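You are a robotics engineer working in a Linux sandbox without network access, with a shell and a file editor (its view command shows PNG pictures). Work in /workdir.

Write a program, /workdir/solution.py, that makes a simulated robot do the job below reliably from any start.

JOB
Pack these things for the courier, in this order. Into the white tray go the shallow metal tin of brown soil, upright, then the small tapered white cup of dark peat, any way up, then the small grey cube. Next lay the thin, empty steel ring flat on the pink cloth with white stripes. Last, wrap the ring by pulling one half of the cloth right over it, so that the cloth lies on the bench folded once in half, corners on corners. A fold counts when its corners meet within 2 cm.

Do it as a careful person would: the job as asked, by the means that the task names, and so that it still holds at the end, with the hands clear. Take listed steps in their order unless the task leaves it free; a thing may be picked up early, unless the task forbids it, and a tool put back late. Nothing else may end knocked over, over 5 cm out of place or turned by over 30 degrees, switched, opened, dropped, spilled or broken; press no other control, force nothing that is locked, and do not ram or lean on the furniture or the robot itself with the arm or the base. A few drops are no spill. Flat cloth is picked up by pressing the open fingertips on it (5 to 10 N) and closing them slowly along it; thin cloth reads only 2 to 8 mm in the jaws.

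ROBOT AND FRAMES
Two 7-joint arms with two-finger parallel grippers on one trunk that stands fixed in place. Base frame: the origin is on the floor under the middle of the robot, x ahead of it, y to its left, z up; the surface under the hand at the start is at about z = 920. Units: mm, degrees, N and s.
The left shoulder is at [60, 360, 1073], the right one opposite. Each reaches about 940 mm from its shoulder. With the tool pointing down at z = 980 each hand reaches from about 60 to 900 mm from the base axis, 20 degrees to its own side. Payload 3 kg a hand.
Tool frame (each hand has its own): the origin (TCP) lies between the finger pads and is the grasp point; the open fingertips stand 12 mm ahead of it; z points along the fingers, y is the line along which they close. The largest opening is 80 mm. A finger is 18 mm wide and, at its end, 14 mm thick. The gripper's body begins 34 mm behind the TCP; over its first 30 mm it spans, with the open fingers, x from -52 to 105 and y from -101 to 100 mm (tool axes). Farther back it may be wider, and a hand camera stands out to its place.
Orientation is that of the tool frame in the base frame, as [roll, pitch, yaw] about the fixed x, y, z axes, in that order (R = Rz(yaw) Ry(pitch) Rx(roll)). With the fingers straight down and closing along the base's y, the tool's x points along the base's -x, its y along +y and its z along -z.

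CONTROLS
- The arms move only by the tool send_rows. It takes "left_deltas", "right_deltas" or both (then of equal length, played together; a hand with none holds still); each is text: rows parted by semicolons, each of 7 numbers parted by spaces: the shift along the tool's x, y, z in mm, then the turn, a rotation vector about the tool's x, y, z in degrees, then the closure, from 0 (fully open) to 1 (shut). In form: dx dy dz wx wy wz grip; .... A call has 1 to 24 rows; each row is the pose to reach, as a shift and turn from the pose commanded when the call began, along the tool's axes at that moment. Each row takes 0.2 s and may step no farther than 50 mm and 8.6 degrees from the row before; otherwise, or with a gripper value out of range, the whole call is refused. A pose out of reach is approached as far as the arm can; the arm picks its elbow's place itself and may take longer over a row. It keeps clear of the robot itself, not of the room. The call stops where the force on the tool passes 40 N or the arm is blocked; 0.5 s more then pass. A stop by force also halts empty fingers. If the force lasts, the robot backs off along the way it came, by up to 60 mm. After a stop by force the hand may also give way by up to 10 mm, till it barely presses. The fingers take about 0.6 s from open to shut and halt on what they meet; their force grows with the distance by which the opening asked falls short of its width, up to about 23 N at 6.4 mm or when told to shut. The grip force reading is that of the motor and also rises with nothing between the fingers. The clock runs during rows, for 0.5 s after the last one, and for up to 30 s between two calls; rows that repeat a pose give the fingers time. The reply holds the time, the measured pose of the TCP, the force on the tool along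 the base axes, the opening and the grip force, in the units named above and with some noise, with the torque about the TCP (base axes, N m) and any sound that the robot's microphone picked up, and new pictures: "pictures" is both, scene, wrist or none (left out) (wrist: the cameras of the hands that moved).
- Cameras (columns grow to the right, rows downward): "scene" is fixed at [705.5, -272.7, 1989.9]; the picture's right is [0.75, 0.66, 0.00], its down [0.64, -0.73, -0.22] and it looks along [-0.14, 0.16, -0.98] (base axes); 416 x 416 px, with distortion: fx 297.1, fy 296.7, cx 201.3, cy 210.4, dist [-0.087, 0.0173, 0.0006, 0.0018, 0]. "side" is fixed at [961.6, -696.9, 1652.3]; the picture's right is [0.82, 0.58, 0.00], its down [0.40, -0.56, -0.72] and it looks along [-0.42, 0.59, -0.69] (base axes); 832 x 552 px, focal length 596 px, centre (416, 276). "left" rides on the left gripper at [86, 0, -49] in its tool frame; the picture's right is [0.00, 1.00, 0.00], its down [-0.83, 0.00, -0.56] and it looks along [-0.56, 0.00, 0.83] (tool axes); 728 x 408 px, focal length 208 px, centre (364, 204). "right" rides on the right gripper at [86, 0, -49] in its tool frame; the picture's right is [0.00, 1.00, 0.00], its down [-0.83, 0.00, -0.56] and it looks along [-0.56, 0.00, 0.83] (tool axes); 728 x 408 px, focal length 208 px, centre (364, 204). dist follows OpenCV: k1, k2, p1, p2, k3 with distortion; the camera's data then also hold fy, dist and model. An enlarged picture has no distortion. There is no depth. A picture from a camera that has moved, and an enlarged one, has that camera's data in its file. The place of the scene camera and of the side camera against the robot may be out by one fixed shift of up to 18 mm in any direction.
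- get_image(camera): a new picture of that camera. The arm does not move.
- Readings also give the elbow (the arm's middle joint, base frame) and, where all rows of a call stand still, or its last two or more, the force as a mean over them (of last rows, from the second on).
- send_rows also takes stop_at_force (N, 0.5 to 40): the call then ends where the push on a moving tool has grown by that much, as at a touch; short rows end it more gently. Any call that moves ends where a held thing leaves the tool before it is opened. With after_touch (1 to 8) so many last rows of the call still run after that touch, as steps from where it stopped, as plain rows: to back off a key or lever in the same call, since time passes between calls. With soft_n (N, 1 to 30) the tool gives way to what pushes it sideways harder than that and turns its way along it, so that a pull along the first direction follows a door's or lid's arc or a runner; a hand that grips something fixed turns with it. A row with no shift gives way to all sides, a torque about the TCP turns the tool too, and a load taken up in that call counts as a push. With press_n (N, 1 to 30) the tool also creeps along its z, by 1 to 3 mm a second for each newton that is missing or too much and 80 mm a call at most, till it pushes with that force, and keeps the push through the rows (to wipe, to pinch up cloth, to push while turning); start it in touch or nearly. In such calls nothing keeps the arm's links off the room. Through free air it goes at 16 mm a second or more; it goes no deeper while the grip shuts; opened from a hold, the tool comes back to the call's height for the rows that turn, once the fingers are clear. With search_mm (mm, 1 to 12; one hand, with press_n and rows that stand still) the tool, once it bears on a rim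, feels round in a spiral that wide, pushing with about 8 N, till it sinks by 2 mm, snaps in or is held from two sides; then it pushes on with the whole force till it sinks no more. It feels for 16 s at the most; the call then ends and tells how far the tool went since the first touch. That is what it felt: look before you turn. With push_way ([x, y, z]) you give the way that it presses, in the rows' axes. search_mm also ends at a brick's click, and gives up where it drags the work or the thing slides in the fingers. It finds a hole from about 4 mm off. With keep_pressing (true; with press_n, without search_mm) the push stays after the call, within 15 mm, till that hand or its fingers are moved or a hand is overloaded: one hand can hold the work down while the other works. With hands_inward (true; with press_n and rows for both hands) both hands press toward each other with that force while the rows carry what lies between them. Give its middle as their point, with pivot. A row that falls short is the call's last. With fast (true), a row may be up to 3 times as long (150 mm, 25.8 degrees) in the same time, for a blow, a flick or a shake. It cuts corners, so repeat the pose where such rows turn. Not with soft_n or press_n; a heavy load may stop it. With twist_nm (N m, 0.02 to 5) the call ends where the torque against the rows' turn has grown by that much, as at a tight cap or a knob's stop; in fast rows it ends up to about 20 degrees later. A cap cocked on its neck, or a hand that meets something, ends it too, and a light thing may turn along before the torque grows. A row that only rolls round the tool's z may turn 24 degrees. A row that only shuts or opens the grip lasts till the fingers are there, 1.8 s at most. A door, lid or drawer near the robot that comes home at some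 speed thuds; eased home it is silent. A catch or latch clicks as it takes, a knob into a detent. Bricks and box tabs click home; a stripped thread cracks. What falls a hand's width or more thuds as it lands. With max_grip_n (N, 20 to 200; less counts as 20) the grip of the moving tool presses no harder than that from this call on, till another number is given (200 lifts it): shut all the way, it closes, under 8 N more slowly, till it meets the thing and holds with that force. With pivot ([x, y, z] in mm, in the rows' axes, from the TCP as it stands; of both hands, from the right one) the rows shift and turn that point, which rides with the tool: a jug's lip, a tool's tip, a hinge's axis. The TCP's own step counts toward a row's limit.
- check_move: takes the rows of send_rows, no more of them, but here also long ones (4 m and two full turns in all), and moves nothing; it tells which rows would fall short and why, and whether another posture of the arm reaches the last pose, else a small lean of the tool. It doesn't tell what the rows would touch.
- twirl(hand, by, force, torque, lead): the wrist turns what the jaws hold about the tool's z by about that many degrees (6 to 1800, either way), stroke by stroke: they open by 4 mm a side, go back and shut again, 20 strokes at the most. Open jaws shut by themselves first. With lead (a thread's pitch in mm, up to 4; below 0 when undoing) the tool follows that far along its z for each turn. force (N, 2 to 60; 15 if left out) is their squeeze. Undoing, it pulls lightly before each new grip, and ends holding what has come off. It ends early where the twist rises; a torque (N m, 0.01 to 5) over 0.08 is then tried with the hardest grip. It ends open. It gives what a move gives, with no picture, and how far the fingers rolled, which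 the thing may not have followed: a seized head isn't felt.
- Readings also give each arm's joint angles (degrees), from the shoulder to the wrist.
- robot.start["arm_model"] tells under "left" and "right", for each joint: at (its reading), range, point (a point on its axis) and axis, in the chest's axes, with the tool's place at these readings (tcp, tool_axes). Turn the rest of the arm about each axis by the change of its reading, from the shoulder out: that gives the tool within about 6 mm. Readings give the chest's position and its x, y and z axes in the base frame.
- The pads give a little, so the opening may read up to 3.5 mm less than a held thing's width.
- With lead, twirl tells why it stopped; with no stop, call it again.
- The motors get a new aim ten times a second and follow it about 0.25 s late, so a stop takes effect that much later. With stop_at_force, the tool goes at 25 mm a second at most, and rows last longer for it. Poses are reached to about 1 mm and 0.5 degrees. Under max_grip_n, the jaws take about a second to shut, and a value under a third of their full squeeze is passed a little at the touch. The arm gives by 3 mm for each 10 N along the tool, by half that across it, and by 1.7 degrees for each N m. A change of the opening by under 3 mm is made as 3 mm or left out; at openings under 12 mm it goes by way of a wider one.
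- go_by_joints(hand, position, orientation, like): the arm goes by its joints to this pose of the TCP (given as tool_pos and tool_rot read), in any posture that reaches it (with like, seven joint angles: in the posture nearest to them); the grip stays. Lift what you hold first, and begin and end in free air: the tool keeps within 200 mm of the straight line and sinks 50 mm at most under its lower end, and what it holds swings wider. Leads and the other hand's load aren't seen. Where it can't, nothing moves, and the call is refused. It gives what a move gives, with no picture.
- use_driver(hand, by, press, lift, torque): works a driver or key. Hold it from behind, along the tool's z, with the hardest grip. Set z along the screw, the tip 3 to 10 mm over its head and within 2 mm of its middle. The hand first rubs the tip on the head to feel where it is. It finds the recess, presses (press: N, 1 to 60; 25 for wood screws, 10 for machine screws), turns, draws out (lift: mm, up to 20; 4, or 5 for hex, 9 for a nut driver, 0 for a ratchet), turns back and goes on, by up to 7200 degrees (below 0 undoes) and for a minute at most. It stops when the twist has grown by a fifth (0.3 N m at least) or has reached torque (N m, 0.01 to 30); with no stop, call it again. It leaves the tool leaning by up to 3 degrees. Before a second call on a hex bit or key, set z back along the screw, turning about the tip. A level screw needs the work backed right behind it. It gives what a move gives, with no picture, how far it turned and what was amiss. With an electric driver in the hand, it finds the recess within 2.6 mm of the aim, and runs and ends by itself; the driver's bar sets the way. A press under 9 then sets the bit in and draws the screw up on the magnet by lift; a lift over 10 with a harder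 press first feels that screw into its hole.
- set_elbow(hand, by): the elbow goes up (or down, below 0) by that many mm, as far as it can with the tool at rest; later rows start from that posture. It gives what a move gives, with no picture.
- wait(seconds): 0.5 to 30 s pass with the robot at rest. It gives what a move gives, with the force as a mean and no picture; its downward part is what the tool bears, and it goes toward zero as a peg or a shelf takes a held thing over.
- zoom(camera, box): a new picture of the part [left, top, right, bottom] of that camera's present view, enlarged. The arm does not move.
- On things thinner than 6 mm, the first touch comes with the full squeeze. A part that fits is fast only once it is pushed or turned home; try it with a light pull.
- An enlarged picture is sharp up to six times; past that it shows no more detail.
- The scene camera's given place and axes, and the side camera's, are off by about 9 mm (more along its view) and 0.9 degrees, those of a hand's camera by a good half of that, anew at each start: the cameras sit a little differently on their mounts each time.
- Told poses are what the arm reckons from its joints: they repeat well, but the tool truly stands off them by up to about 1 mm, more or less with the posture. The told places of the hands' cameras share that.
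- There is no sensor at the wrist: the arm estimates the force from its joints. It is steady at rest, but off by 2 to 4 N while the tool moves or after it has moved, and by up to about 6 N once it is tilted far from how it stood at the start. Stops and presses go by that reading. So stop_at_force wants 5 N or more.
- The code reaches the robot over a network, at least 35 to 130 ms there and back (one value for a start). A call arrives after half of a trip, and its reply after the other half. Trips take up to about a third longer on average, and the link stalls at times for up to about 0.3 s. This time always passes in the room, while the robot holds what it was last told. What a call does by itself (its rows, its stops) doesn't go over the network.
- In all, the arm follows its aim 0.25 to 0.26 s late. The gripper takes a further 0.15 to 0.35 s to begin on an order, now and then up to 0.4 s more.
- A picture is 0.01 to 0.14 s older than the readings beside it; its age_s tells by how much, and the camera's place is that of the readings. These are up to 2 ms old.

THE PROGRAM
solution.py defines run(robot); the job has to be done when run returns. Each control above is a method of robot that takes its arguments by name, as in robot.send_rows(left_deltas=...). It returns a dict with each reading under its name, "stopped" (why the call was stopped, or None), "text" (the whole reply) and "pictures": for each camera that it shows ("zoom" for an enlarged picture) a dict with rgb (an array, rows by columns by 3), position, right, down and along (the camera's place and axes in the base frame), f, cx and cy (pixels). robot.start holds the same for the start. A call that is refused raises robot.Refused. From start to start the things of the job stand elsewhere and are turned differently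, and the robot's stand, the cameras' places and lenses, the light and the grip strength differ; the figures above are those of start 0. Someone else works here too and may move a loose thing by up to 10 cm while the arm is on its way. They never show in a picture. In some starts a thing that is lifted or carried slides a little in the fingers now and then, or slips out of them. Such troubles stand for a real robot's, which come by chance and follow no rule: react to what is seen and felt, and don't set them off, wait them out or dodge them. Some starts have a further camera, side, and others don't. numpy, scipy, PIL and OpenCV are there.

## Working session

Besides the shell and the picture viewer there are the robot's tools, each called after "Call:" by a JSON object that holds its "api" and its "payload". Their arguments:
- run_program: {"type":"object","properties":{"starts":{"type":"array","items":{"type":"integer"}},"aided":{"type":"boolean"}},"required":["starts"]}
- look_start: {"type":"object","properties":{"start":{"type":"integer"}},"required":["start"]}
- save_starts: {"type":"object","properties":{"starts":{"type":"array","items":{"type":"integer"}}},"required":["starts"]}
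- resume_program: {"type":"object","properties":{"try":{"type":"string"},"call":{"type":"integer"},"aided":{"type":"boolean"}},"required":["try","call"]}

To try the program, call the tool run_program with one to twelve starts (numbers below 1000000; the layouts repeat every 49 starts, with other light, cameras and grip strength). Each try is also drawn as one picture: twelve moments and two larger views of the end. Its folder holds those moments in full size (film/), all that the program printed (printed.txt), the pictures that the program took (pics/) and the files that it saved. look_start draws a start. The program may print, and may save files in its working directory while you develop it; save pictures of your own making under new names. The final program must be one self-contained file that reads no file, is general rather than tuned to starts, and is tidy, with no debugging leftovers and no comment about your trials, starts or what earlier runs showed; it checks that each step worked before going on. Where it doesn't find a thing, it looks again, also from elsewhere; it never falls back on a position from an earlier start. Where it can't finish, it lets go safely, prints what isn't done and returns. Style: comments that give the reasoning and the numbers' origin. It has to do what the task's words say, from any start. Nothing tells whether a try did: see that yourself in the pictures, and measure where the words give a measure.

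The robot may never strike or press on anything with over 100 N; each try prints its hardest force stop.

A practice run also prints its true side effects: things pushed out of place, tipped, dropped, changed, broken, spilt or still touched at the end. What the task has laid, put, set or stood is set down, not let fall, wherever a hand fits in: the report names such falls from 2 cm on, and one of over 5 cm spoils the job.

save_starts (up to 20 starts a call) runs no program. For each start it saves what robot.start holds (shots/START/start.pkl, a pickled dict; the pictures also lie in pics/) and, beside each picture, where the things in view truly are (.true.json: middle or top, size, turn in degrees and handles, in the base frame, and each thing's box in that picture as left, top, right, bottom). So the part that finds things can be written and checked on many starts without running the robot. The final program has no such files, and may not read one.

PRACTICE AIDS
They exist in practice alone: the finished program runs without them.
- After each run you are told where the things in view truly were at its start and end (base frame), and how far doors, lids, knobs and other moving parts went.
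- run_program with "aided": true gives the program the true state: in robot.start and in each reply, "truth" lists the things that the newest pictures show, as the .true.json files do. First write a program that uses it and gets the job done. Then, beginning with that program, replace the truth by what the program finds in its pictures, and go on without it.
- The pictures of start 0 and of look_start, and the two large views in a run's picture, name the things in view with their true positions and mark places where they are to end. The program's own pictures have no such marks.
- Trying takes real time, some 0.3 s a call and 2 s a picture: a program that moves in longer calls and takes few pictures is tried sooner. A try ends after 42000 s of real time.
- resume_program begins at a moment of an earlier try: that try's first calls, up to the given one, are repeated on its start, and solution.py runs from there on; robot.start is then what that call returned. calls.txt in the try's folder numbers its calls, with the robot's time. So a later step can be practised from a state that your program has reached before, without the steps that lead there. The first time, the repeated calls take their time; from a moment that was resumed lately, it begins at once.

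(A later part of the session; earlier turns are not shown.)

```bash
cd /workdir; ls; ls dev data; wc -l dev/*.py
```

```text
data
dev
pics
runs
shots
solution.py
start0
view
data:
hand.pkl
survey_0.pkl
survey_16.pkl
survey_28.pkl
survey_32.pkl
survey_34.pkl
survey_34b.pkl
survey_39.pkl
survey_5.pkl
survey_6.pkl

dev:
__pycache__
a_base.py
b_see.py
col.py
common.py
fold1.py
lib.py
p1.py
rail.py
rail2.py
sh.py
t_see.py
  198 dev/a_base.py
  325 dev/b_see.py
   29 dev/col.py
   24 dev/common.py
   40 dev/fold1.py
   50 dev/lib.py
  110 dev/p1.py
   31 dev/rail.py
   34 dev/rail2.py
    3 dev/sh.py
   30 dev/t_see.py
  874 total
```

```bash
cd /workdir; cat dev/a_base.py; cat dev/b_see.py
```

```text
"""Pack the tin, the cup and the cube into the tray, then wrap the ring in the cloth.

How it goes about it:
  1. Both hands look at the cloth from several sides. The pictures have to agree, which
     gives the true mounting of each camera; after that, places are good to about 1 mm.
  2. A thing is found by the outline of its top, in pictures redrawn as plans at that height.
  3. Grips, places and ways are chosen by the room that they leave round a model of the hand.
  4. Each step is looked at or felt before and after, and is done again if it went wrong.

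Units are mm, degrees and N, in the base frame. A pose is [x, y, z, yaw, tilt]: yaw 0 has the
hand's camera on the robot's side, and a tilt above 0 raises the camera's side of the hand.
"""
import itertools
from dataclasses import dataclass, replace

import cv2
import numpy as np
from scipy.optimize import least_squares
from scipy.spatial import cKDTree
from scipy.spatial.transform import Rotation

BENCH = 920.0  # height of the bench, from the job sheet
CLOTH_TOP = BENCH + 2  # the cloth and the tray's floor are each about 2 mm thick
HANDS = ("left", "right")
SIDE = {"left": 1, "right": -1}
# A square that holds all that the hands can reach in front of the robot.
AREA_MIDDLE, AREA_HALF = np.array([600.0, 0.0]), 620


class Trouble(Exception):
    """A step went wrong; the caller looks again and tries anew."""


# ---------------------------------------------------------------- geometry

def heading(angle):
    """The level unit vector, or vectors, at this angle from the base's x."""
    angle = np.radians(angle)
    return np.stack([np.cos(angle), np.sin(angle)], -1)


def bearing(vector):
    return np.degrees(np.arctan2(vector[..., 1], vector[..., 0]))


def wrap(angle, period=360):
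    return (angle + period / 2) % period - period / 2


def norm(vectors):
    return np.sqrt((vectors * vectors).sum(-1))


def spin(angle):
    """Columns: the level axes of a frame that is turned by this angle."""
    return np.stack([heading(angle), heading(angle + 90)], -1)


def grid(*values):
    """All combinations of these values, one to a row."""
    return np.array(list(itertools.product(*values)), float)


def axes(poses):
    """The tool's axes, as columns, at one pose or many."""
    yaw, tilt = np.radians(poses[..., 3]), np.radians(poses[..., 4])
    cy, sy, ct, st = np.cos(yaw), np.sin(yaw), np.cos(tilt), np.sin(tilt)
    return np.stack([np.stack([-cy * ct, -sy * ct, st], -1),
                     np.stack([-sy, cy, 0 * cy], -1),
                     np.stack([-cy * st, -sy * st, -ct], -1)], -1)


def carried(points, poses):
    """Where points of the tool frame are at one pose or many."""
    return points @ np.swapaxes(axes(poses), -1, -2) + poses[..., None, :3]


def at_height(pose, z):
    return np.r_[pose[:2], z, pose[3:5]]


def block(x, y, z, pitch=12):
    """Points on the faces of a box with these ranges."""
    ranges = np.sort([x, y, z], 1)
    points = grid(*(np.linspace(a, b, int(np.ceil((b - a) / pitch)) + 1) for a, b in ranges))
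    return points[((points == ranges[:, 0]) | (points == ranges[:, 1])).any(1)]


def drum(radius, heights):
    """Points on a cylinder round the z axis."""
    rim = radius * heading(np.arange(0, 360, 22.5))
    return np.vstack([np.c_[rim, np.full(len(rim), z)] for z in heights])


# The hand's parts in its tool frame. The job sheet gives only the box round them all, too
# coarse beside the rail; these sizes are read from pictures of one hand taken by the other.
BODY = [block((-22, 22), (-102, 102), (-34, -112), 22),  # housing
        block((-53, -30), (-18, 18), (-44, -83), 20),  # box on its back
        block((76, 114), (-16, 16), (-46, -88), 22),  # camera, with 4 mm for its mounting
        block((-30, 30), (20, 90), (-115, -155), 40),  # button head
        drum(45, (-110, -140, -170, -210))]  # wrist


def fingers(opening):
    """The two fingers: 15 mm thick at the pad, flaring to 27 mm at the root."""
    section = np.array([(0, 12), (15, 12), (0, 3), (15, 3), (0, -6), (16, -6), (21, -14),
                        (27, -22), (15, -22), (27, -34), (15, -34)], float)
    return [np.array([(x, side * (opening / 2 + y), z) for x in (-9.5, 0, 9.5) for y, z in section])
            for side in (-1, 1)]


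def hand_points(opening):
    return np.vstack(fingers(opening) + BODY)


# ---------------------------------------------------------------- the things

@dataclass(frozen=True)
class Kind:
    """A thing's shape: an upright prism on a rectangle with round corners (or a circle)."""
    name: str
    half: tuple  # half of its length and width
    corner: float  # radius of the corners
    height: float
    rim: float  # how far inside the outline the middle of its bright rim runs
    period: float  # the turn after which it looks the same; 0 if round
    grip: float = 0  # height of the grip above its foot


# Sizes as measured on the things. The grips keep the fingertips (12 mm below the grip) off
# the bench and lie above the middle, so that the thing hangs steadily.
TIN = Kind("tin", (30, 30), 30, 28, 0.5, 0, 19)
CUP = Kind("cup", (23, 23), 23, 40, 1.8, 0, 29)
CUBE = Kind("cube", (25, 25), 0, 50, 0, 90, 32)
RING = Kind("ring", (32, 32), 32, 20, 1.0, 0, 16)
TRAY = Kind("tray", (95, 85), 14, 30, 0.5, 180)
TRAY_WALL = 8  # the tray's wall leans, and takes this much of its floor


@dataclass
class Thing:
    kind: Kind
    xy: np.ndarray
    yaw: float = 0.0
    foot: float = BENCH
    score: float = 0.0  # how well it matched the pictures, 0 to 1

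    def beside(self, points):
        """Level distance of points from the outline; below 0 inside."""
        kind = self.kind
        q = abs((points[..., :2] - self.xy) @ spin(self.yaw)) - np.subtract(kind.half, kind.corner)
        return norm(np.maximum(q, 0)) + np.minimum(q.max(-1), 0) - kind.corner

    def gap(self, points):
        """Distance of points from the thing; of the tray, from its wall."""
        side = self.beside(points)
        if self.kind is TRAY:
            side = abs(side + TRAY_WALL / 2) - TRAY_WALL / 2
        return corner_gap(side, points[..., 2] - self.foot - self.kind.height)

    def outline(self, inset=0.0, pitch=1.0):
        """Points along the outline, from the thing's middle, and the angles of their normals."""
        core, radius = np.subtract(self.kind.half, self.kind.corner), self.kind.corner - inset
        corners = core * [(1, 1), (-1, 1), (-1, -1), (1, -1)]
        points, normals = [], []
        for i in range(4):
            bend = 90 * i + np.linspace(0, 90, int(radius * np.pi / 2 / pitch), endpoint=False)
            a, b = corners[[i, (i + 1) % 4]] + radius * heading(90 * i + 90)
            side = np.linspace(a, b, int(norm(b - a) / pitch), endpoint=False)
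            points += [corners[i] + radius * heading(bend), side]
            normals += [bend, np.full(len(side), 90 * i + 90)]
        return np.vstack(points) @ spin(self.yaw).T, np.concatenate(normals) + self.yaw

    def points(self):
        """Points on its side, from foot to top."""
        rim = self.xy + self.outline(pitch=10)[0]
        return np.vstack([np.c_[rim, np.full(len(rim), self.foot + z)]
                          for z in np.linspace(0, self.kind.height, 3)])


def corner_gap(side, above):
    """Distance from a prism, given the distances beside it and above its top."""
    return np.where((side > 0) & (above > 0), np.hypot(side, above), np.maximum(side, above))


@dataclass
class Rail:
    """The blue socket rail: a long prism with sloping sides, cut off square at its near end."""
    xy: np.ndarray  # middle of the near end
    yaw: float  # the way it runs from there
    # Its section, by triangulation: half widths at the foot and the top, and the height.
    FOOT, TOP, HEIGHT = 125.0, 22.0, 130.0

    def gap(self, points):
        q = (points[..., :2] - self.xy) @ spin(self.yaw)
        z, run = points[..., 2] - BENCH, self.FOOT - self.TOP
        slope = ((abs(q[..., 1]) - self.FOOT) * self.HEIGHT + z * run) / np.hypot(self.HEIGHT, run)
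        return corner_gap(-q[..., 0], np.maximum(slope, z - self.HEIGHT))


# ---------------------------------------------------------------- pictures

class Camera:
    """What is learnt about one camera: its colour cast, and how it truly sits on its mount."""

    def __init__(self, rgb, shift, turn):
        # Most of the room is black, grey or white, so near-neutral pixels show the cast.
        pixels = rgb.reshape(-1, 3)[::7].astype(float)
        high, low = pixels.max(1), pixels.min(1)
        neutral = pixels[(high > 20) & (high < 250) & (high - low < 0.25 * high)]
        self.cast = np.median(neutral / neutral.mean(1, keepdims=True), 0)
        self.mount = np.zeros(6)  # shift and turn against the told pose, in the camera's axes
        self.doubt = np.repeat([shift, turn], 3)  # how large these are likely to be


class View:
    """One picture, with the pixels marked that the robot's own parts don't hide."""

    def __init__(self, camera, picture, parts):
        self.camera = camera
        rgb = picture["rgb"]
        # A clipped pixel has lost its cast already.
        balanced = np.where(rgb.min(2, keepdims=True) > 250, 255, rgb / camera.cast)
        self.rgb = balanced.clip(0, 255).astype(np.uint8)
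        # The told centre counts from the picture's corner, OpenCV from the first pixel's middle.
        self.lens = np.array([[picture["f"], 0, picture["cx"] - 0.5],
                              [0, picture["f"], picture["cy"] - 0.5], [0, 0, 1]])
        self.told = (np.array(picture["position"], float),
                     np.array([picture["right"], picture["down"], picture["along"]], float).T)
        self.parts = parts
        self.mask()

    def frame(self, mount=None):
        """The camera's true place and axes."""
        mount = self.camera.mount if mount is None else mount
        place, told = self.told
        return place + told @ mount[:3], told @ Rotation.from_rotvec(mount[3:], degrees=True).as_matrix()

    def mask(self):
        place, frame = self.frame()
        hidden = np.zeros(self.rgb.shape[:2], np.uint8)
        for part in self.parts:
            q = (part - place) @ frame @ self.lens.T
            q = q[q[:, 2] > 10]
            if len(q) > 2 and norm(part.mean(0) - place) > 40:  # not the camera's own case
                cv2.fillConvexPoly(hidden, cv2.convexHull((q[:, :2] / q[:, 2:]).astype(np.int32)), 1)
        hidden[[0, -1]] = hidden[:, [0, -1]] = 1
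        self.open = 1 - cv2.dilate(hidden, np.ones((7, 7), np.uint8))

    def sharpness(self, point):
        """Pixels to the millimetre, roughly, on a level face at this point."""
        way = self.frame()[0] - point
        return self.lens[0, 0] / norm(way) * np.sqrt(max(way[2], 0) / norm(way))

    def plan(self, sheet):
        """The picture redrawn on the sheet, and which of the sheet's cells it shows."""
        place, frame = self.frame()
        warp = self.lens @ frame.T @ np.c_[sheet.cell * np.eye(3)[:, :2], sheet.origin - place]
        size, back = (sheet.count, sheet.count), cv2.WARP_INVERSE_MAP
        rgb = self.rgb
        crowding = self.sharpness(np.r_[sheet.middle, sheet.z]) * sheet.cell
        if crowding > 1.5:  # several pixels to a cell: thin rims would break up
            rgb = cv2.GaussianBlur(rgb, (0, 0), 0.4 * crowding)
        image = cv2.warpPerspective(rgb, warp, size, flags=back | cv2.INTER_CUBIC,
                                    borderMode=cv2.BORDER_REPLICATE)
        shown = cv2.warpPerspective(self.open, warp, size, flags=back | cv2.INTER_NEAREST) > 0
        cells = np.arange(sheet.count)
        return image, shown & (warp[2, 0] * cells + warp[2, 1] * cells[:, None] + warp[2, 2] > 0)


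class Sheet:
    """A level square of cells at height z; columns run along x, rows along y."""

    def __init__(self, middle, half, z, cell):
        self.middle, self.z, self.cell = np.array(middle[:2], float), z, cell
        self.count = 2 * int(half / cell) + 1
        self.origin = np.r_[self.middle - self.count // 2 * cell, z]

    def place(self, cells):
        """Places of cells that are given as (column, row)."""
        return self.origin[:2] + np.asarray(cells) * self.cell

    def places(self, mask):
        return self.place(np.argwhere(mask)[:, ::-1])

    def disc(self, width):
        cells = 2 * int(width / self.cell / 2) + 1
        return cv2.getStructuringElement(cv2.MORPH_ELLIPSE, (cells, cells))

    def grown(self, mask, by):
        return cv2.dilate(mask.astype(np.uint8), self.disc(2 * by)) > 0

    def shrunk(self, mask, by):
        return ~self.grown(~mask, by)


def largest(mask):
    count, labels, stats, _ = cv2.connectedComponentsWithStats(mask.astype(np.uint8))
    return labels == 1 + stats[1:, cv2.CC_STAT_AREA].argmax() if count > 1 else mask


class Colours:
    """Colour classes of a balanced picture. They go by ratios, as the exposure varies widely.

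    red and blue are the excesses over green, as shares of the red channel. Measured: the cloth
    has 0.2 to 0.4 and about 0.1, the soil 0.14 to 0.24 and about -0.1, the peat under 0.12.
    """

    def __init__(self, image):
        r, g, b = image.astype(np.float32).transpose(2, 0, 1)
        red, blue = (r - g) / (r + 5), (b - g) / (r + 5)
        self.grey = (r + g + b) / 3
        self.pink = (red > 0.1) & (blue > 0.03) & (blue < 1.3 * red) & (r > 80)
        self.brown = (red > 0.115) & (red < 0.33) & (blue < -0.03) & (r > 35)
        self.blue = (b > 1.2 * r) & (b > 1.1 * g) & (b > 50)
        self.neutral = (abs(red) < 0.1) & (abs(blue + 0.01) < 0.1)
        self.warm = (r > 1.5 * b) & (red > 0.18) & (r > 90)  # wood and red rubber

    def inside(self, kind):
        """Where the picture has the colour of what lies within this kind's top outline."""
        if kind is TIN:
            return self.brown
        if kind is CUP:
            return (self.grey < 135) & ~self.blue & ~self.warm
        if kind is RING:  # empty: it shows the bench or the cloth
            return ~self.brown & ~self.blue
        return self.neutral & (self.grey > (70 if kind is CUBE else 120))


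def blur(image, sigma):
    return cv2.GaussianBlur(image, (0, 0), sigma)


def slopes(image):
    return cv2.Sobel(image, -1, 1, 0, scale=1 / 8), cv2.Sobel(image, -1, 0, 1, scale=1 / 8)


# ---------------------------------------------------------------- calibration

def cloth_edges(view, middle):
    """Edges on and round the cloth: their rays, their normals, and which are its outline."""
    sheet = Sheet(middle, 260, CLOTH_TOP, 1.0)
    image, shown = view.plan(sheet)
    pink = sheet.shrunk(Colours(image).pink & shown, 4)
    green = blur(image[..., 1].astype(np.float32), 1.6)  # tells pink from both white and black
    gx, gy = slopes(green)
    # Edges of at least 2.5 to 5 grey levels a millimetre; the weave has less.
    edges = cv2.Canny((64 * gx).astype(np.int16), (64 * gy).astype(np.int16), 160, 320, L2gradient=True)
    edges = (edges > 0) & sheet.grown(pink, 15) & sheet.shrunk(shown, 4)
    if edges.sum() < 300 or not pink.any():
        return None
    normals = np.c_[gx[edges], gy[edges]]
    outer = cv2.erode(green, sheet.disc(11))[edges] < 0.6 * np.median(green[pink])
    place, frame = view.frame()
    points = np.c_[sheet.places(edges), np.full(len(normals), sheet.z)]
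    return (points - place) @ frame, normals / norm(normals)[:, None], outer


def calibrate(views, middle):
    """Set the cameras' mounts so that the cloth's edges fall together in all views.

    Returns the share of the edges that then have a partner within 3 mm in each other view.
    """
    cameras = list({id(view.camera): view.camera for view in views}.values())
    seen = [(view, *edges) for view in views if (edges := cloth_edges(view, middle))]
    if len(seen) < 4:
        return 0.0
    # One more unknown for each view: how far bright parts bloom into dark ones.
    doubt = np.concatenate([camera.doubt for camera in cameras] + [np.ones(len(seen))])
    x = np.zeros(len(doubt))

    def landing(view, rays, mount):
        place, frame = view.frame(mount)
        way = rays @ frame.T
        return place[:2] + way[:, :2] * (CLOTH_TOP - place[2]) / way[:, 2:]

    for gate in (70, 50, 35, 25, 16, 10, 6, 4, 3, 3):
        sets = []
        for k, (view, rays, normals, outer) in enumerate(seen):
            if gate > 20:  # the stripes repeat every 60 mm: leave them out till the fit is near
                rays, normals = rays[outer], normals[outer]
            first, bloom = 6 * cameras.index(view.camera), 6 * len(cameras) + k
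            mount = x[first:first + 6]
            points = landing(view, rays, mount)
            rates = np.zeros((len(points), 2, len(x)))
            for i, step in enumerate(np.eye(6) * 0.01):
                rates[..., first + i] = (landing(view, rays, mount + step) - points) / 0.01
            rates[..., bloom] = normals
            points += x[bloom] * normals
            sets.append((points, normals, rates, cKDTree(np.c_[points, 2 * gate * normals])))
        matrix, pull, shares = np.diag(doubt ** -2.0), -x / doubt ** 2, []
        for (pa, na, ra, ta), (pb, nb, rb, tb) in itertools.permutations(sets, 2):
            far, b = tb.query(ta.data[::6], distance_upper_bound=gate)
            a, b = 6 * np.flatnonzero(np.isfinite(far)), b[np.isfinite(far)]
            normals = (na[a] + nb[b]) / 2
            misses = ((pa[a] - pb[b]) * normals).sum(1)
            rates = np.einsum("ij,ijk->ik", normals, ra[a] - rb[b])
            weights = 1 / (gate ** 2 + 9 * misses ** 2)
            matrix += rates.T @ (rates * weights[:, None])
            pull -= rates.T @ (misses * weights)
            shares.append(6 * len(a) / max(1, min(len(pa), len(pb))))
        x += np.linalg.solve(matrix, pull)
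    for i, camera in enumerate(cameras):
        camera.mount = x[6 * i:6 * i + 6]
    for view in views:
        view.mask()
    return float(np.mean(shares))


# ---------------------------------------------------------------- finding things

def edge_field(grey, cell):
    """Edge directions as (cos, sin) of the doubled angle, of length near 1 on any clear edge.

    Doubling makes both flanks of a thin rim count alike, on a dark bench as in a glare.
    """
    gx, gy = slopes(blur(np.log(grey + 25), 0.7))
    size = np.hypot(gx, gy) + 1e-6
    width = max(0.7, 1.3 / cell)
    field = blur(np.dstack([(gx * gx - gy * gy) / size, 2 * gx * gy / size]), width)
    peak = cv2.dilate(blur(size, width), np.ones((2 * int(2 * width) + 1,) * 2, np.uint8))
    return field / (peak + 0.012 * cell)[..., None]  # 1.2 % a millimetre is grain, not an edge


def match(kind, views, middle, reach, cell, yaws, foot):
    """How well the kind's top fits at each place within reach: sheet, scores and best yaws."""
    margin = int(np.hypot(*kind.half) / cell) + 3
    sheet = Sheet(middle, reach + margin * cell, foot + kind.height, cell)
    # Each view counts by its sharpness; beyond 1.5 pixels to the mm there is no more to gain.
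    weights = [min(view.sharpness(np.r_[sheet.middle, sheet.z]), 1.5) ** 2 for view in views]
    if reach > 200:  # no view is the best all over the bench
        weights = np.ones(len(views))
    sums = np.zeros((sheet.count, sheet.count, 4), np.float32)
    for view, weight in zip(views, weights):
        image, shown = view.plan(sheet)
        if shown.any():
            colours = Colours(image)
            shown &= ~sheet.shrunk(colours.blue, 3 + cell)  # the rail hides what is behind it
            layers = [edge_field(colours.grey, cell), colours.inside(kind), shown]
            sums += np.float32(weight) * shown[..., None] * np.dstack(layers)
    means = sums / (sums[..., 3:] + 0.05 * max(weights) + 1e-9)
    size = 2 * margin + 1
    cells = (np.indices((size, size)).T - margin) * cell
    scores = []
    for yaw in yaws:
        model = Thing(kind, np.zeros(2), yaw)
        points, normals = model.outline(kind.rim, cell / 2)
        line = np.zeros((2, size, size), np.float32)
        column, row = np.round(points / cell + margin).astype(int).T
        for layer, values in zip(line, heading(2 * normals).T):
            np.add.at(layer, (row, column), values / len(points))
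        core = (model.beside(cells) < -8).astype(np.float32)
        edge, colour = (sum(cv2.matchTemplate(means[..., i].copy(), kernel, cv2.TM_CCORR) for i, kernel in pairs)
                        for pairs in (enumerate(line), [(2, core / core.sum())]))
        # Half of the inside in the right colour is enough: the tray may have things in it.
        scores.append(edge * np.minimum(colour / (0.5 if kind is TRAY else 0.7), 1))
    origin = sheet.place([margin, margin])
    return origin, np.max(scores, 0), np.asarray(yaws)[np.argmax(scores, 0)]


def spot(kind, views, middle, reach, foot=BENCH):
    """The best match for a kind within reach of a place: a coarse search, then a fine one."""
    cell = 3.0 if kind is TRAY else 2.0
    step = np.degrees(1.6 * cell / np.hypot(*kind.half))  # moves the corners by 1.6 cells
    origin, scores, yaws = match(kind, views, middle, reach, cell, np.arange(0, kind.period or 1, step), foot)
    peaks = np.argwhere((scores == cv2.dilate(scores, np.ones((11, 11), np.uint8))) & (scores > 0.5 * scores.max()))
    best = Thing(kind, np.array(middle[:2], float))
    for row, column in sorted(peaks, key=lambda peak: -scores[tuple(peak)])[:4]:
        near = yaws[row, column] + step * np.linspace(-1, 1, 9) if kind.period else [0.0]
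        corner, fine, fine_yaws = match(kind, views, origin + cell * np.array([column, row]), 5, 0.7, near, foot)
        if fine.max() > best.score:
            top = np.argwhere(fine > 0.95 * fine.max()).mean(0)
            best = Thing(kind, corner + 0.7 * top[::-1], fine_yaws.flat[fine.argmax()], foot, float(fine.max()))
    return best


def agreed(views, sheet, test):
    """For each cell: in how many views it passes the test, and how many show it."""
    passed, seen = np.zeros((2, sheet.count, sheet.count), int)
    for view in views:
        image, shown = view.plan(sheet)
        passed += test(Colours(image)) & shown
        seen += shown
    return passed, seen


def find_rail(views):
    """Fit the rail so that the rays along the border of its blue just graze it."""
    sheet = Sheet(AREA_MIDDLE + [200, 0], AREA_HALF + 300, BENCH + 20, 6.0)
    passed, seen = agreed(views, sheet, lambda colours: colours.blue | (colours.grey > 170))
    blue = agreed(views, sheet, lambda colours: colours.blue)[0]
    # The sockets on it are white. The fit starts from the blue patch that all views agree on.
    patch = largest(sheet.shrunk((passed == seen) & (blue >= 2), 6))
    if patch.sum() * sheet.cell ** 2 < 200 * 200:
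        return None
    places = sheet.places(patch)
    starts, ways = [], []
    for view in views:
        mask = largest(cv2.morphologyEx(Colours(view.rgb).blue.astype(np.uint8), cv2.MORPH_OPEN, np.ones((3, 3))))
        border = cv2.morphologyEx(mask.astype(np.uint8), cv2.MORPH_GRADIENT, np.ones((3, 3))) & view.open
        if mask.sum() > 2000:
            pixels = np.argwhere(border)[::8, ::-1]
            place, frame = view.frame()
            ways.append(np.c_[pixels, np.ones(len(pixels))] @ np.linalg.inv(view.lens).T @ frame.T)
            starts.append(np.tile(place, (len(pixels), 1)))
    starts, ways = np.vstack(starts)[:, None], np.vstack(ways)[:, None]
    heights = BENCH + np.linspace(0, Rail.HEIGHT, 14)[:, None]
    rays = starts + ways * (heights - starts[..., 2:]) / ways[..., 2:]
    rays = rays[(ways[:, 0, 2] < 0) & (norm(rays[:, 0, :2]) < 1300)]

    def misses(x):
        return Rail(x[:2], x[2]).gap(rays).min(1).clip(-60, 60)

    def guess(yaw):
        along, across = ((places @ spin(yaw)).T)
        near_side = np.percentile(across, 1 if across.mean() > 0 else 99)
        return np.r_[spin(yaw) @ [np.percentile(along, 0.5), near_side + np.sign(across.mean()) * Rail.FOOT], yaw]

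    x = min(map(guess, range(-90, 90, 4)), key=lambda x: np.minimum(abs(misses(x)), 25).sum())
    for scale in (10, 2):
        x = least_squares(misses, x, loss="cauchy", f_scale=scale, x_scale=[1, 1, 0.2]).x
    find_rail.rays = rays
    return Rail(x[:2], x[2])
```

```bash
cd /workdir; cat dev/t_see.py dev/common.py dev/lib.py dev/fold1.py dev/sh.py; cat solution.py
```

```text
import sys,time
from common import *
exec(open('a_base.py').read()+open('b_see.py').read())
def parts(r):
    out=[]
    for h in HANDS:
        p=np.array(r[h+'_tool_pos']); R=Rotation.from_euler('xyz',r[h+'_tool_rot'],degrees=True).as_matrix()
        out+=[q@R.T+p for q in fingers(r[h+'_grip_width'])+BODY]
    return out
def survey(s):
    o=pickle.load(open(f'/workdir/data/survey_{s}.pkl','rb'))
    C={c:Camera(o[0]['pictures'][c]['rgb'],*((20,1) if c=='scene' else (4,.5))) for c in('left','right','scene')}
    V=[View(C[c],o[k]['pictures'][c],parts(o[k])) for k in(0,1,3) for c in HANDS]+[View(C['scene'],o[k]['pictures']['zoom'],parts(o[k-1])) for k in(2,4)]
    return V,C
NAMES={TIN:'wet soil tin',CUP:'peat crucible',CUBE:'test mortar cube',RING:'specimen ring',TRAY:'sample tray'}
np.set_printoptions(precision=2,suppress=True,linewidth=160)
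if __name__=='__main__':
    RR=[]
    for s in (0,5,6,16,28,32,34,'34b',39):
        V,C=survey(s); T=load(str(s).strip('b'))[1]
        t=time.time(); q=calibrate(V,T['dish cloth']['centre']); print(s,'calib %.2f %.1fs'%(q,time.time()-t),*[c.mount for c in C.values()])
        t=time.time(); line=''
        for k,n in NAMES.items():
            th=spot(k,V,AREA_MIDDLE,AREA_HALF); e=th.xy-T[n]['centre'][:2]
            line+=' %s %.2f (%.1f %.1f %.1f)'%(k.name,th.score,*e,wrap(th.yaw-T[n]['yaw'],k.period) if k.period else 0)
        print('  ',line,'%.1fs'%(time.time()-t))
        t=time.time(); r=find_rail(V[:6]); b=T['island right side']; E=spin(b['yaw']+90)
        print('   rail',(r.xy-b['top'][:2])@E,round(r.yaw-b['yaw']-90,2),'%.1fs'%(time.time()-t))
        R=find_rail.rays.copy(); R[...,:2]=(R[...,:2]-b['top'][:2])@E; RR.append(R)
    pickle.dump(np.vstack(RR),open('../data/railrays.pkl','wb'))
import pickle, json, glob, numpy as np, cv2, os
def load(s):
    d=pickle.load(open(f'/workdir/shots/{s}/start.pkl','rb'))
    T={}
    for f in glob.glob(f'/workdir/shots/{s}/pics/*.true.json'):
        for t in json.load(open(f))['things']:
            T[t['name']]=t
    return d,T
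def starts():
    return sorted(int(x) for x in os.listdir('/workdir/shots'))
def sheet(ims,cols,path):
    h=max(i.shape[0] for i in ims); w=max(i.shape[1] for i in ims)
    rows=(len(ims)+cols-1)//cols
    S=np.zeros((rows*h,cols*w,3),np.uint8)
    for k,i in enumerate(ims):
        if i.ndim==2: i=np.dstack([i]*3)
        S[k//cols*h:k//cols*h+i.shape[0],k%cols*w:k%cols*w+i.shape[1]]=i
    cv2.imwrite(path,S[...,::-1])
def pic(path):
    p=json.load(open(path[:-4]+'.json'))
    for k in ('position','right','down','along','dist'):
        if k in p: p[k]=np.array(p[k],float)
    p['rgb']=cv2.imread(path)[...,::-1].copy()
    return p
import numpy as np, time
from scipy.spatial.transform import Rotation as Rot
def rot(axis,deg): return Rot.from_euler(axis,deg,degrees=True).as_matrix()
def down(yaw=0,tilt=0):
    return rot('z',yaw)@np.diag([-1.,1,-1])@rot('y',tilt)
def rv(R): return Rot.from_matrix(R).as_rotvec(degrees=True)
def fromrv(w): return Rot.from_rotvec(w,degrees=True).as_matrix()
class Rig:
    def __init__(s,robot):
        s.robot=robot; s.r=robot.start
        s.g={h:(1. if s.r[h+'_grasp_force']>8 else max(0,1-s.r[h+'_grip_width']/80)) for h in ('left','right')}
    def pose(s,h): return np.array(s.r[h+'_tool_pos'],float), rot('xyz',s.r[h+'_tool_rot'])
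    def move(s,ways,step=40,turn=8,gstep=1,hold=0,**k):
        """ways: hand -> list of (p,R,g)"""
        cur={h:(*s.pose(h),s.g[h]) for h in ways}; rows={h:[] for h in ways}
        for i in range(len(next(iter(ways.values())))):
            n=1
            tg={h:[c if w is None else w for c,w in zip(cur[h],ways[h][i])] for h in ways}
            for h in ways:
                p,R,g=tg[h]; p0,R0,g0=cur[h]
                n=max(n,np.linalg.norm(p-p0)/step,np.linalg.norm(rv(R0.T@R))/turn,abs(g-g0)/gstep)
            n=int(np.ceil(n))
            for h in ways:
                p,R,g=tg[h]; p=np.array(p,float); p0,R0,g0=cur[h]; w=rv(R0.T@R)
                rows[h]+=[(p0+(p-p0)*j/n,R0@fromrv(w*j/n),g0+(g-g0)*j/n) for j in range(1,n+1)]
                cur[h]=(p,R,g)
        for h in ways: rows[h]+=[rows[h][-1]]*hold
        N=len(rows[h])
        for a in range(0,N,24):
            arg={}
            for h in ways:
                p0,R0=s.pose(h)
                arg[h+'_deltas']=';'.join(' '.join('%.3f'%x for x in [*(R0.T@(p-p0)),*rv(R0.T@R),g]) for p,R,g in rows[h][a:a+24])
                s.g[h]=rows[h][a:a+24][-1][2]
            s.r=s.robot.send_rows(**arg,**k)
            extra=[l for l in s.r['text'].split('\n') if not l.startswith(('left_','right_','chest','clock')) and 'allow a turn' not in l]
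            print('t=%.1f'%s.r['clock'],s.r['stopped'],extra,*[(h,s.r[h+'_tool_pos'],s.r[h+'_force'],s.r[h+'_grip_width'],s.r[h+'_grasp_force']) for h in ways])
            if s.r['stopped']: break
        return s.r
    def zoom(s,cam,p,half):
        if cam in('left','right'):
            t,R=s.pose(cam); c=t+R@[86,0,-49]; A=(R@np.array([[0,1,0],[-.827,0,-.5625],[-.5625,0,.827]]).T).T; f,cx,cy=208.4,364,204; W,H=728,408
        else:
            q=s.cams[cam]; c=q['position']; A=np.array([q['right'],q['down'],q['along']]); f,cx,cy=q['f'],q['cx'],q['cy']; H,W=q['rgb'].shape[:2]
        x=A@(np.array(p)-c); u=cx+f*x[0]/x[2]; v=cy+f*x[1]/x[2]; r=f*half/x[2]
        try: return s.robot.zoom(camera=cam,box=[int(max(0,u-r)),int(max(0,v-r)),int(min(W,u+r)),int(min(H,v+r))])
        except s.robot.Refused as e: print('zoom refused',e); return {}
def truth(r,name):
    for t in r.get('truth',[]):
        if name in t['name']: return t
from lib import *
def fold(robot,opening=40,inset_u=30,inset_v=20,yawL=0,yawR=0,tilt0=0,tilt1=0,over=0,zend=12,sign=1,press=7):
    g=Rig(robot); g.cams=robot.start['pictures']
    print('VARIANT',opening,inset_u,inset_v,yawL,yawR,tilt0,tilt1,over,zend,sign)
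    C=np.array(truth(robot.start,'cloth')['own_corners'])   # near-left, near-right, far-right, far-left
    mid=C.mean(0)
    src={'left':C[3],'right':C[2]}; dst={'left':C[0],'right':C[1]}
    if sign<0: src,dst=dst,src
    u=dst['left']-src['left']+dst['right']-src['right']; u/=np.linalg.norm(u)
    v=src['left']-src['right']; v/=np.linalg.norm(v); Z=np.array([0,0,1.])
    side={'left':1,'right':-1}; H=list(side)
    ax=np.cross(Z,u)
    def ori(h,t): return fromrv(ax*t)@down({'left':yawL,'right':yawR}[h])
    P0={h:src[h]+u*inset_u-v*side[h]*inset_v for h in H}
    P1={h:dst[h]+u*over-v*side[h]*inset_v for h in H}
    go=1-opening/80
    def show(tag,hands=True):
        r=g.zoom('side',mid+Z*40,220); print(tag,truth(r,'cloth'))
        if hands:
            for h in H: g.zoom(h,g.pose(h)[0]-Z*15,50)
    g.move({h:[(P0[h]+Z*100,ori(h,tilt0),go),(P0[h]+Z*18,None,go)] for h in H})
    g.move({h:[(None,None,go)] for h in H},hold=6,press_n=press)
    show('pressed')
    g.move({h:[(None,None,1)] for h in H},gstep=0.05,hold=2,press_n=press)
    show('pinched')
    g.move({h:[(P0[h]+Z*50+u*8,None,1)] for h in H},step=15)
    show('lifted')
    def arc(h,a):
        c=(P0[h]+P1[h])/2; r=(P1[h]-P0[h])/2
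        return (c-r*np.cos(np.radians(a))+Z*(12+105*np.sin(np.radians(a))),ori(h,tilt0+(tilt1-tilt0)*a/160),1)
    g.move({h:[arc(h,a) for a in range(30,91,10)] for h in H},step=30)
    show('top',False)
    g.move({h:[arc(h,a) for a in range(100,161,10)]+[(P1[h]+Z*(12+zend),None,1)] for h in H},step=30)
    show('down')
    g.move({h:[(None,None,.6)] for h in H},gstep=0.1,hold=1)
    show('open')
    g.move({h:[(g.pose(h)[0]+Z*100,None,None)] for h in H},step=20)
    show('end')
    K=np.array(truth(robot.get_image(camera='side'),'cloth')['own_corners'])
    print('RESULT',K[3]-K[0],K[2]-K[1])
import sys
from common import *
cols=int(sys.argv[1]); sheet([cv2.imread(f)[...,::-1] for f in sys.argv[2:]],cols,'/workdir/view/a.png')
import sys; sys.path.insert(0,'/workdir/dev')
from lib import *
import contextlib, pickle
def run(robot):
    with open('log.txt','w') as f, contextlib.redirect_stdout(f):
        g=Rig(robot); g.cams=robot.start['pictures']
        out=[dict(robot.start)]
        def mv(L,R,**k):
            return dict(g.move({h:[(np.array(q[:3],float),down(q[3],q[4]),0)] for h,q in (('left',L),('right',R)) if q},step=48,turn=8.4,hold=1,**k))
        for L,R in [((510,60,1260,-90,25),(520,-420,1260,20,15)),((390,370,1270,-10,12),(510,-200,1260,90,25))]:
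            out.append(mv(L,R,pictures='wrist'))
            out.append(dict(g.zoom('scene',[600,50,920],450)))
        pickle.dump(out,open('survey.pkl','wb'))
        H=[]
        mv((500,200,1060,0,0),(500,-100,1142,90,-55))
        H.append((g.r,g.zoom('right',[500,200,1140],130)))
        mv((500,200,1060,-90,0),None)
        H.append((g.r,g.zoom('right',[500,200,1140],130)))
        pickle.dump([(dict(a),dict(b)) for a,b in H],open('hand.pkl','wb'))
        mv((330,300,1120,0,0),(330,-480,1220,45,10))
        mv((325,503,1100,-6,-10),None)
        print(g.r['text'])
        p0,R0=g.pose('left')
        for x,t in ((331,0),(325,-10),(331,-15),(331,-20),(331,-30)):
            rows=';'.join(' '.join('%.2f'%v for v in [*(R0.T@(np.array([x,503,z])-p0)),*rv(R0.T@down(-6,t)),0]) for z in (1100,1060,1020,990,955))
            print(x,t,robot.check_move(left_deltas=rows)['text'])
        mv((300,503,1000,-6,-15),None)
        print(g.r['text'])
        robot.get_image(camera='side')
```

```bash
cd /workdir/dev; python - <<'E'
s=open('b_see.py').read()
s=s.replace("means = sums / (sums[..., 3:] + 0.05 * max(weights) + 1e-9)","means = sums / (sums[..., 3:] + np.float32(0.05 * max(weights) + 1e-9))")
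open('b_see.py','w').write(s)
E
time python t_see.py
```

```text
0 calib 0.83 0.4s [ 2.36  0.8  -6.68 -0.55 -0.2   0.21] [ 2.52  1.25  4.25 -0.2   0.37  0.13] [-9.29  9.89  1.92  0.16 -1.25 -1.31]
    tin 0.61 (0.9 -0.6 0.0) cup 0.69 (1.2 -0.7 0.0) cube 0.68 (2.0 -0.3 0.2) ring 0.79 (1.7 -0.5 0.0) tray 0.60 (0.5 -1.5 -0.3) 2.5s
   rail [-229.28  504.95] -0.27 0.1s
5 calib 0.93 0.4s [-1.13 -1.42 -0.28  0.58  0.06 -0.32] [-2.61  4.31 -2.7   0.22 -0.2  -0.32] [ -4.41 -13.67  -1.12   0.14  -0.01   0.06]
    tin 0.66 (-2.3 -1.6 0.0) cup 0.68 (-0.5 -2.6 0.0) cube 0.61 (-0.6 -1.6 0.1) ring 0.71 (0.9 -1.0 0.0) tray 0.58 (-2.4 -2.9 0.2) 2.7s
   rail [-232.48  504.06] -0.29 0.2s
6 calib 0.87 0.4s [-3.43  0.37  1.7   0.17  0.54  0.2 ] [-4.73 -4.42 -6.61  0.28 -0.01  0.38] [ 6.61 16.08  1.22  0.08 -0.54 -0.1 ]
    tin 0.57 (-1.0 -1.5 0.0) cup 0.64 (-1.8 -2.6 0.0) cube 0.72 (-0.3 -0.5 0.6) ring 0.74 (0.1 -0.6 0.0) tray 0.66 (-0.3 -1.1 0.1) 2.6s
   rail [-234.03  500.04] 0.22 0.1s
16 calib 0.87 0.4s [ 2.3   0.04  7.33 -0.01  0.1   0.01] [-1.5  -1.53 -5.2   0.3   0.02  0.18] [-6.8  -9.83 18.58 -1.   -0.17 -0.15]
    tin 0.69 (-1.5 0.6 0.0) cup 0.69 (0.1 0.0 0.0) cube 0.64 (0.5 0.0 -0.1) ring 0.69 (1.9 -3.0 0.0) tray 0.58 (-1.6 -2.1 0.2) 2.5s
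   rail [-232.14  503.46] -0.51 0.1s
28 calib 0.90 0.4s [-8.58  0.1  -9.58 -0.29 -0.01 -0.73] [ 4.77 -0.49  1.3  -0.26  0.1  -0.11] [-1.24  0.07 -6.42 -0.87  0.48  0.08]
    tin 0.63 (0.4 -5.4 0.0) cup 0.59 (-0.2 -5.8 0.0) cube 0.62 (-4.6 -1.4 0.2) ring 0.70 (1.2 0.1 0.0) tray 0.55 (1.0 -4.5 -0.2) 2.5s
   rail [-234.7   499.35] 0.05 0.2s
32 calib 0.92 0.4s [ 2.61 -7.02 -0.55 -0.15 -0.2  -0.64] [-5.6   0.53  9.82 -0.01  0.18  0.32] [17.79  9.61  6.82 -0.52 -0.62 -0.27]
    tin 0.62 (-2.3 -0.9 0.0) cup 0.70 (-1.1 -0.7 0.0) cube 0.70 (-1.6 0.3 0.1) ring 0.69 (-1.1 0.5 0.0) tray 0.59 (-2.8 -0.6 0.4) 2.4s
   rail [-233.47  503.23] 0.21 0.2s
34 calib 0.89 0.4s [ 4.38 -0.62 -4.75  0.06  0.13  0.32] [-1.79  1.49 -5.4  -0.09 -0.32  0.03] [ -0.57 -13.73  -8.48   0.59  -0.04  -0.13]
    tin 0.67 (-0.5 -2.0 0.0) cup 0.71 (-2.1 0.4 0.0) cube 0.70 (-0.8 1.0 0.3) ring 0.73 (-2.4 -0.6 0.0) tray 0.58 (-2.4 -1.7 -0.5) 2.8s
   rail [-233.81  501.59] 0.34 0.2s
34b calib 0.78 0.4s [ 5.7   0.73 -4.8   0.15  0.14  0.32] [-1.31  3.05 -4.23  0.06 -0.34  0.03] [  4.79 -14.91  -9.92   0.56  -0.33  -0.08]
    tin 0.62 (0.6 0.2 0.0) cup 0.69 (-2.1 1.2 0.0) cube 0.63 (0.1 1.7 0.3) ring 0.72 (-1.8 -1.3 0.0) tray 0.55 (0.1 -1.1 -0.5) 2.7s
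   rail [-232.21  503.88] -0.11 0.2s
39 calib 0.91 0.5s [-8.62  2.49  4.76 -0.17  0.02  0.1 ] [-0.03  5.26  2.97  0.05  0.42 -0.44] [-11.04  11.    -1.38   0.44   0.26  -0.87]
    tin 0.71 (-0.8 0.1 0.0) cup 0.71 (0.8 -0.1 0.0) cube 0.74 (-1.0 0.3 -0.4) ring 0.75 (-1.0 -0.1 0.0) tray 0.64 (-2.0 -0.9 0.2) 2.6s
   rail [-232.67  503.28] 0.0 0.2s
real	0m30.140s
user	0m31.852s
sys	0m1.396s
```

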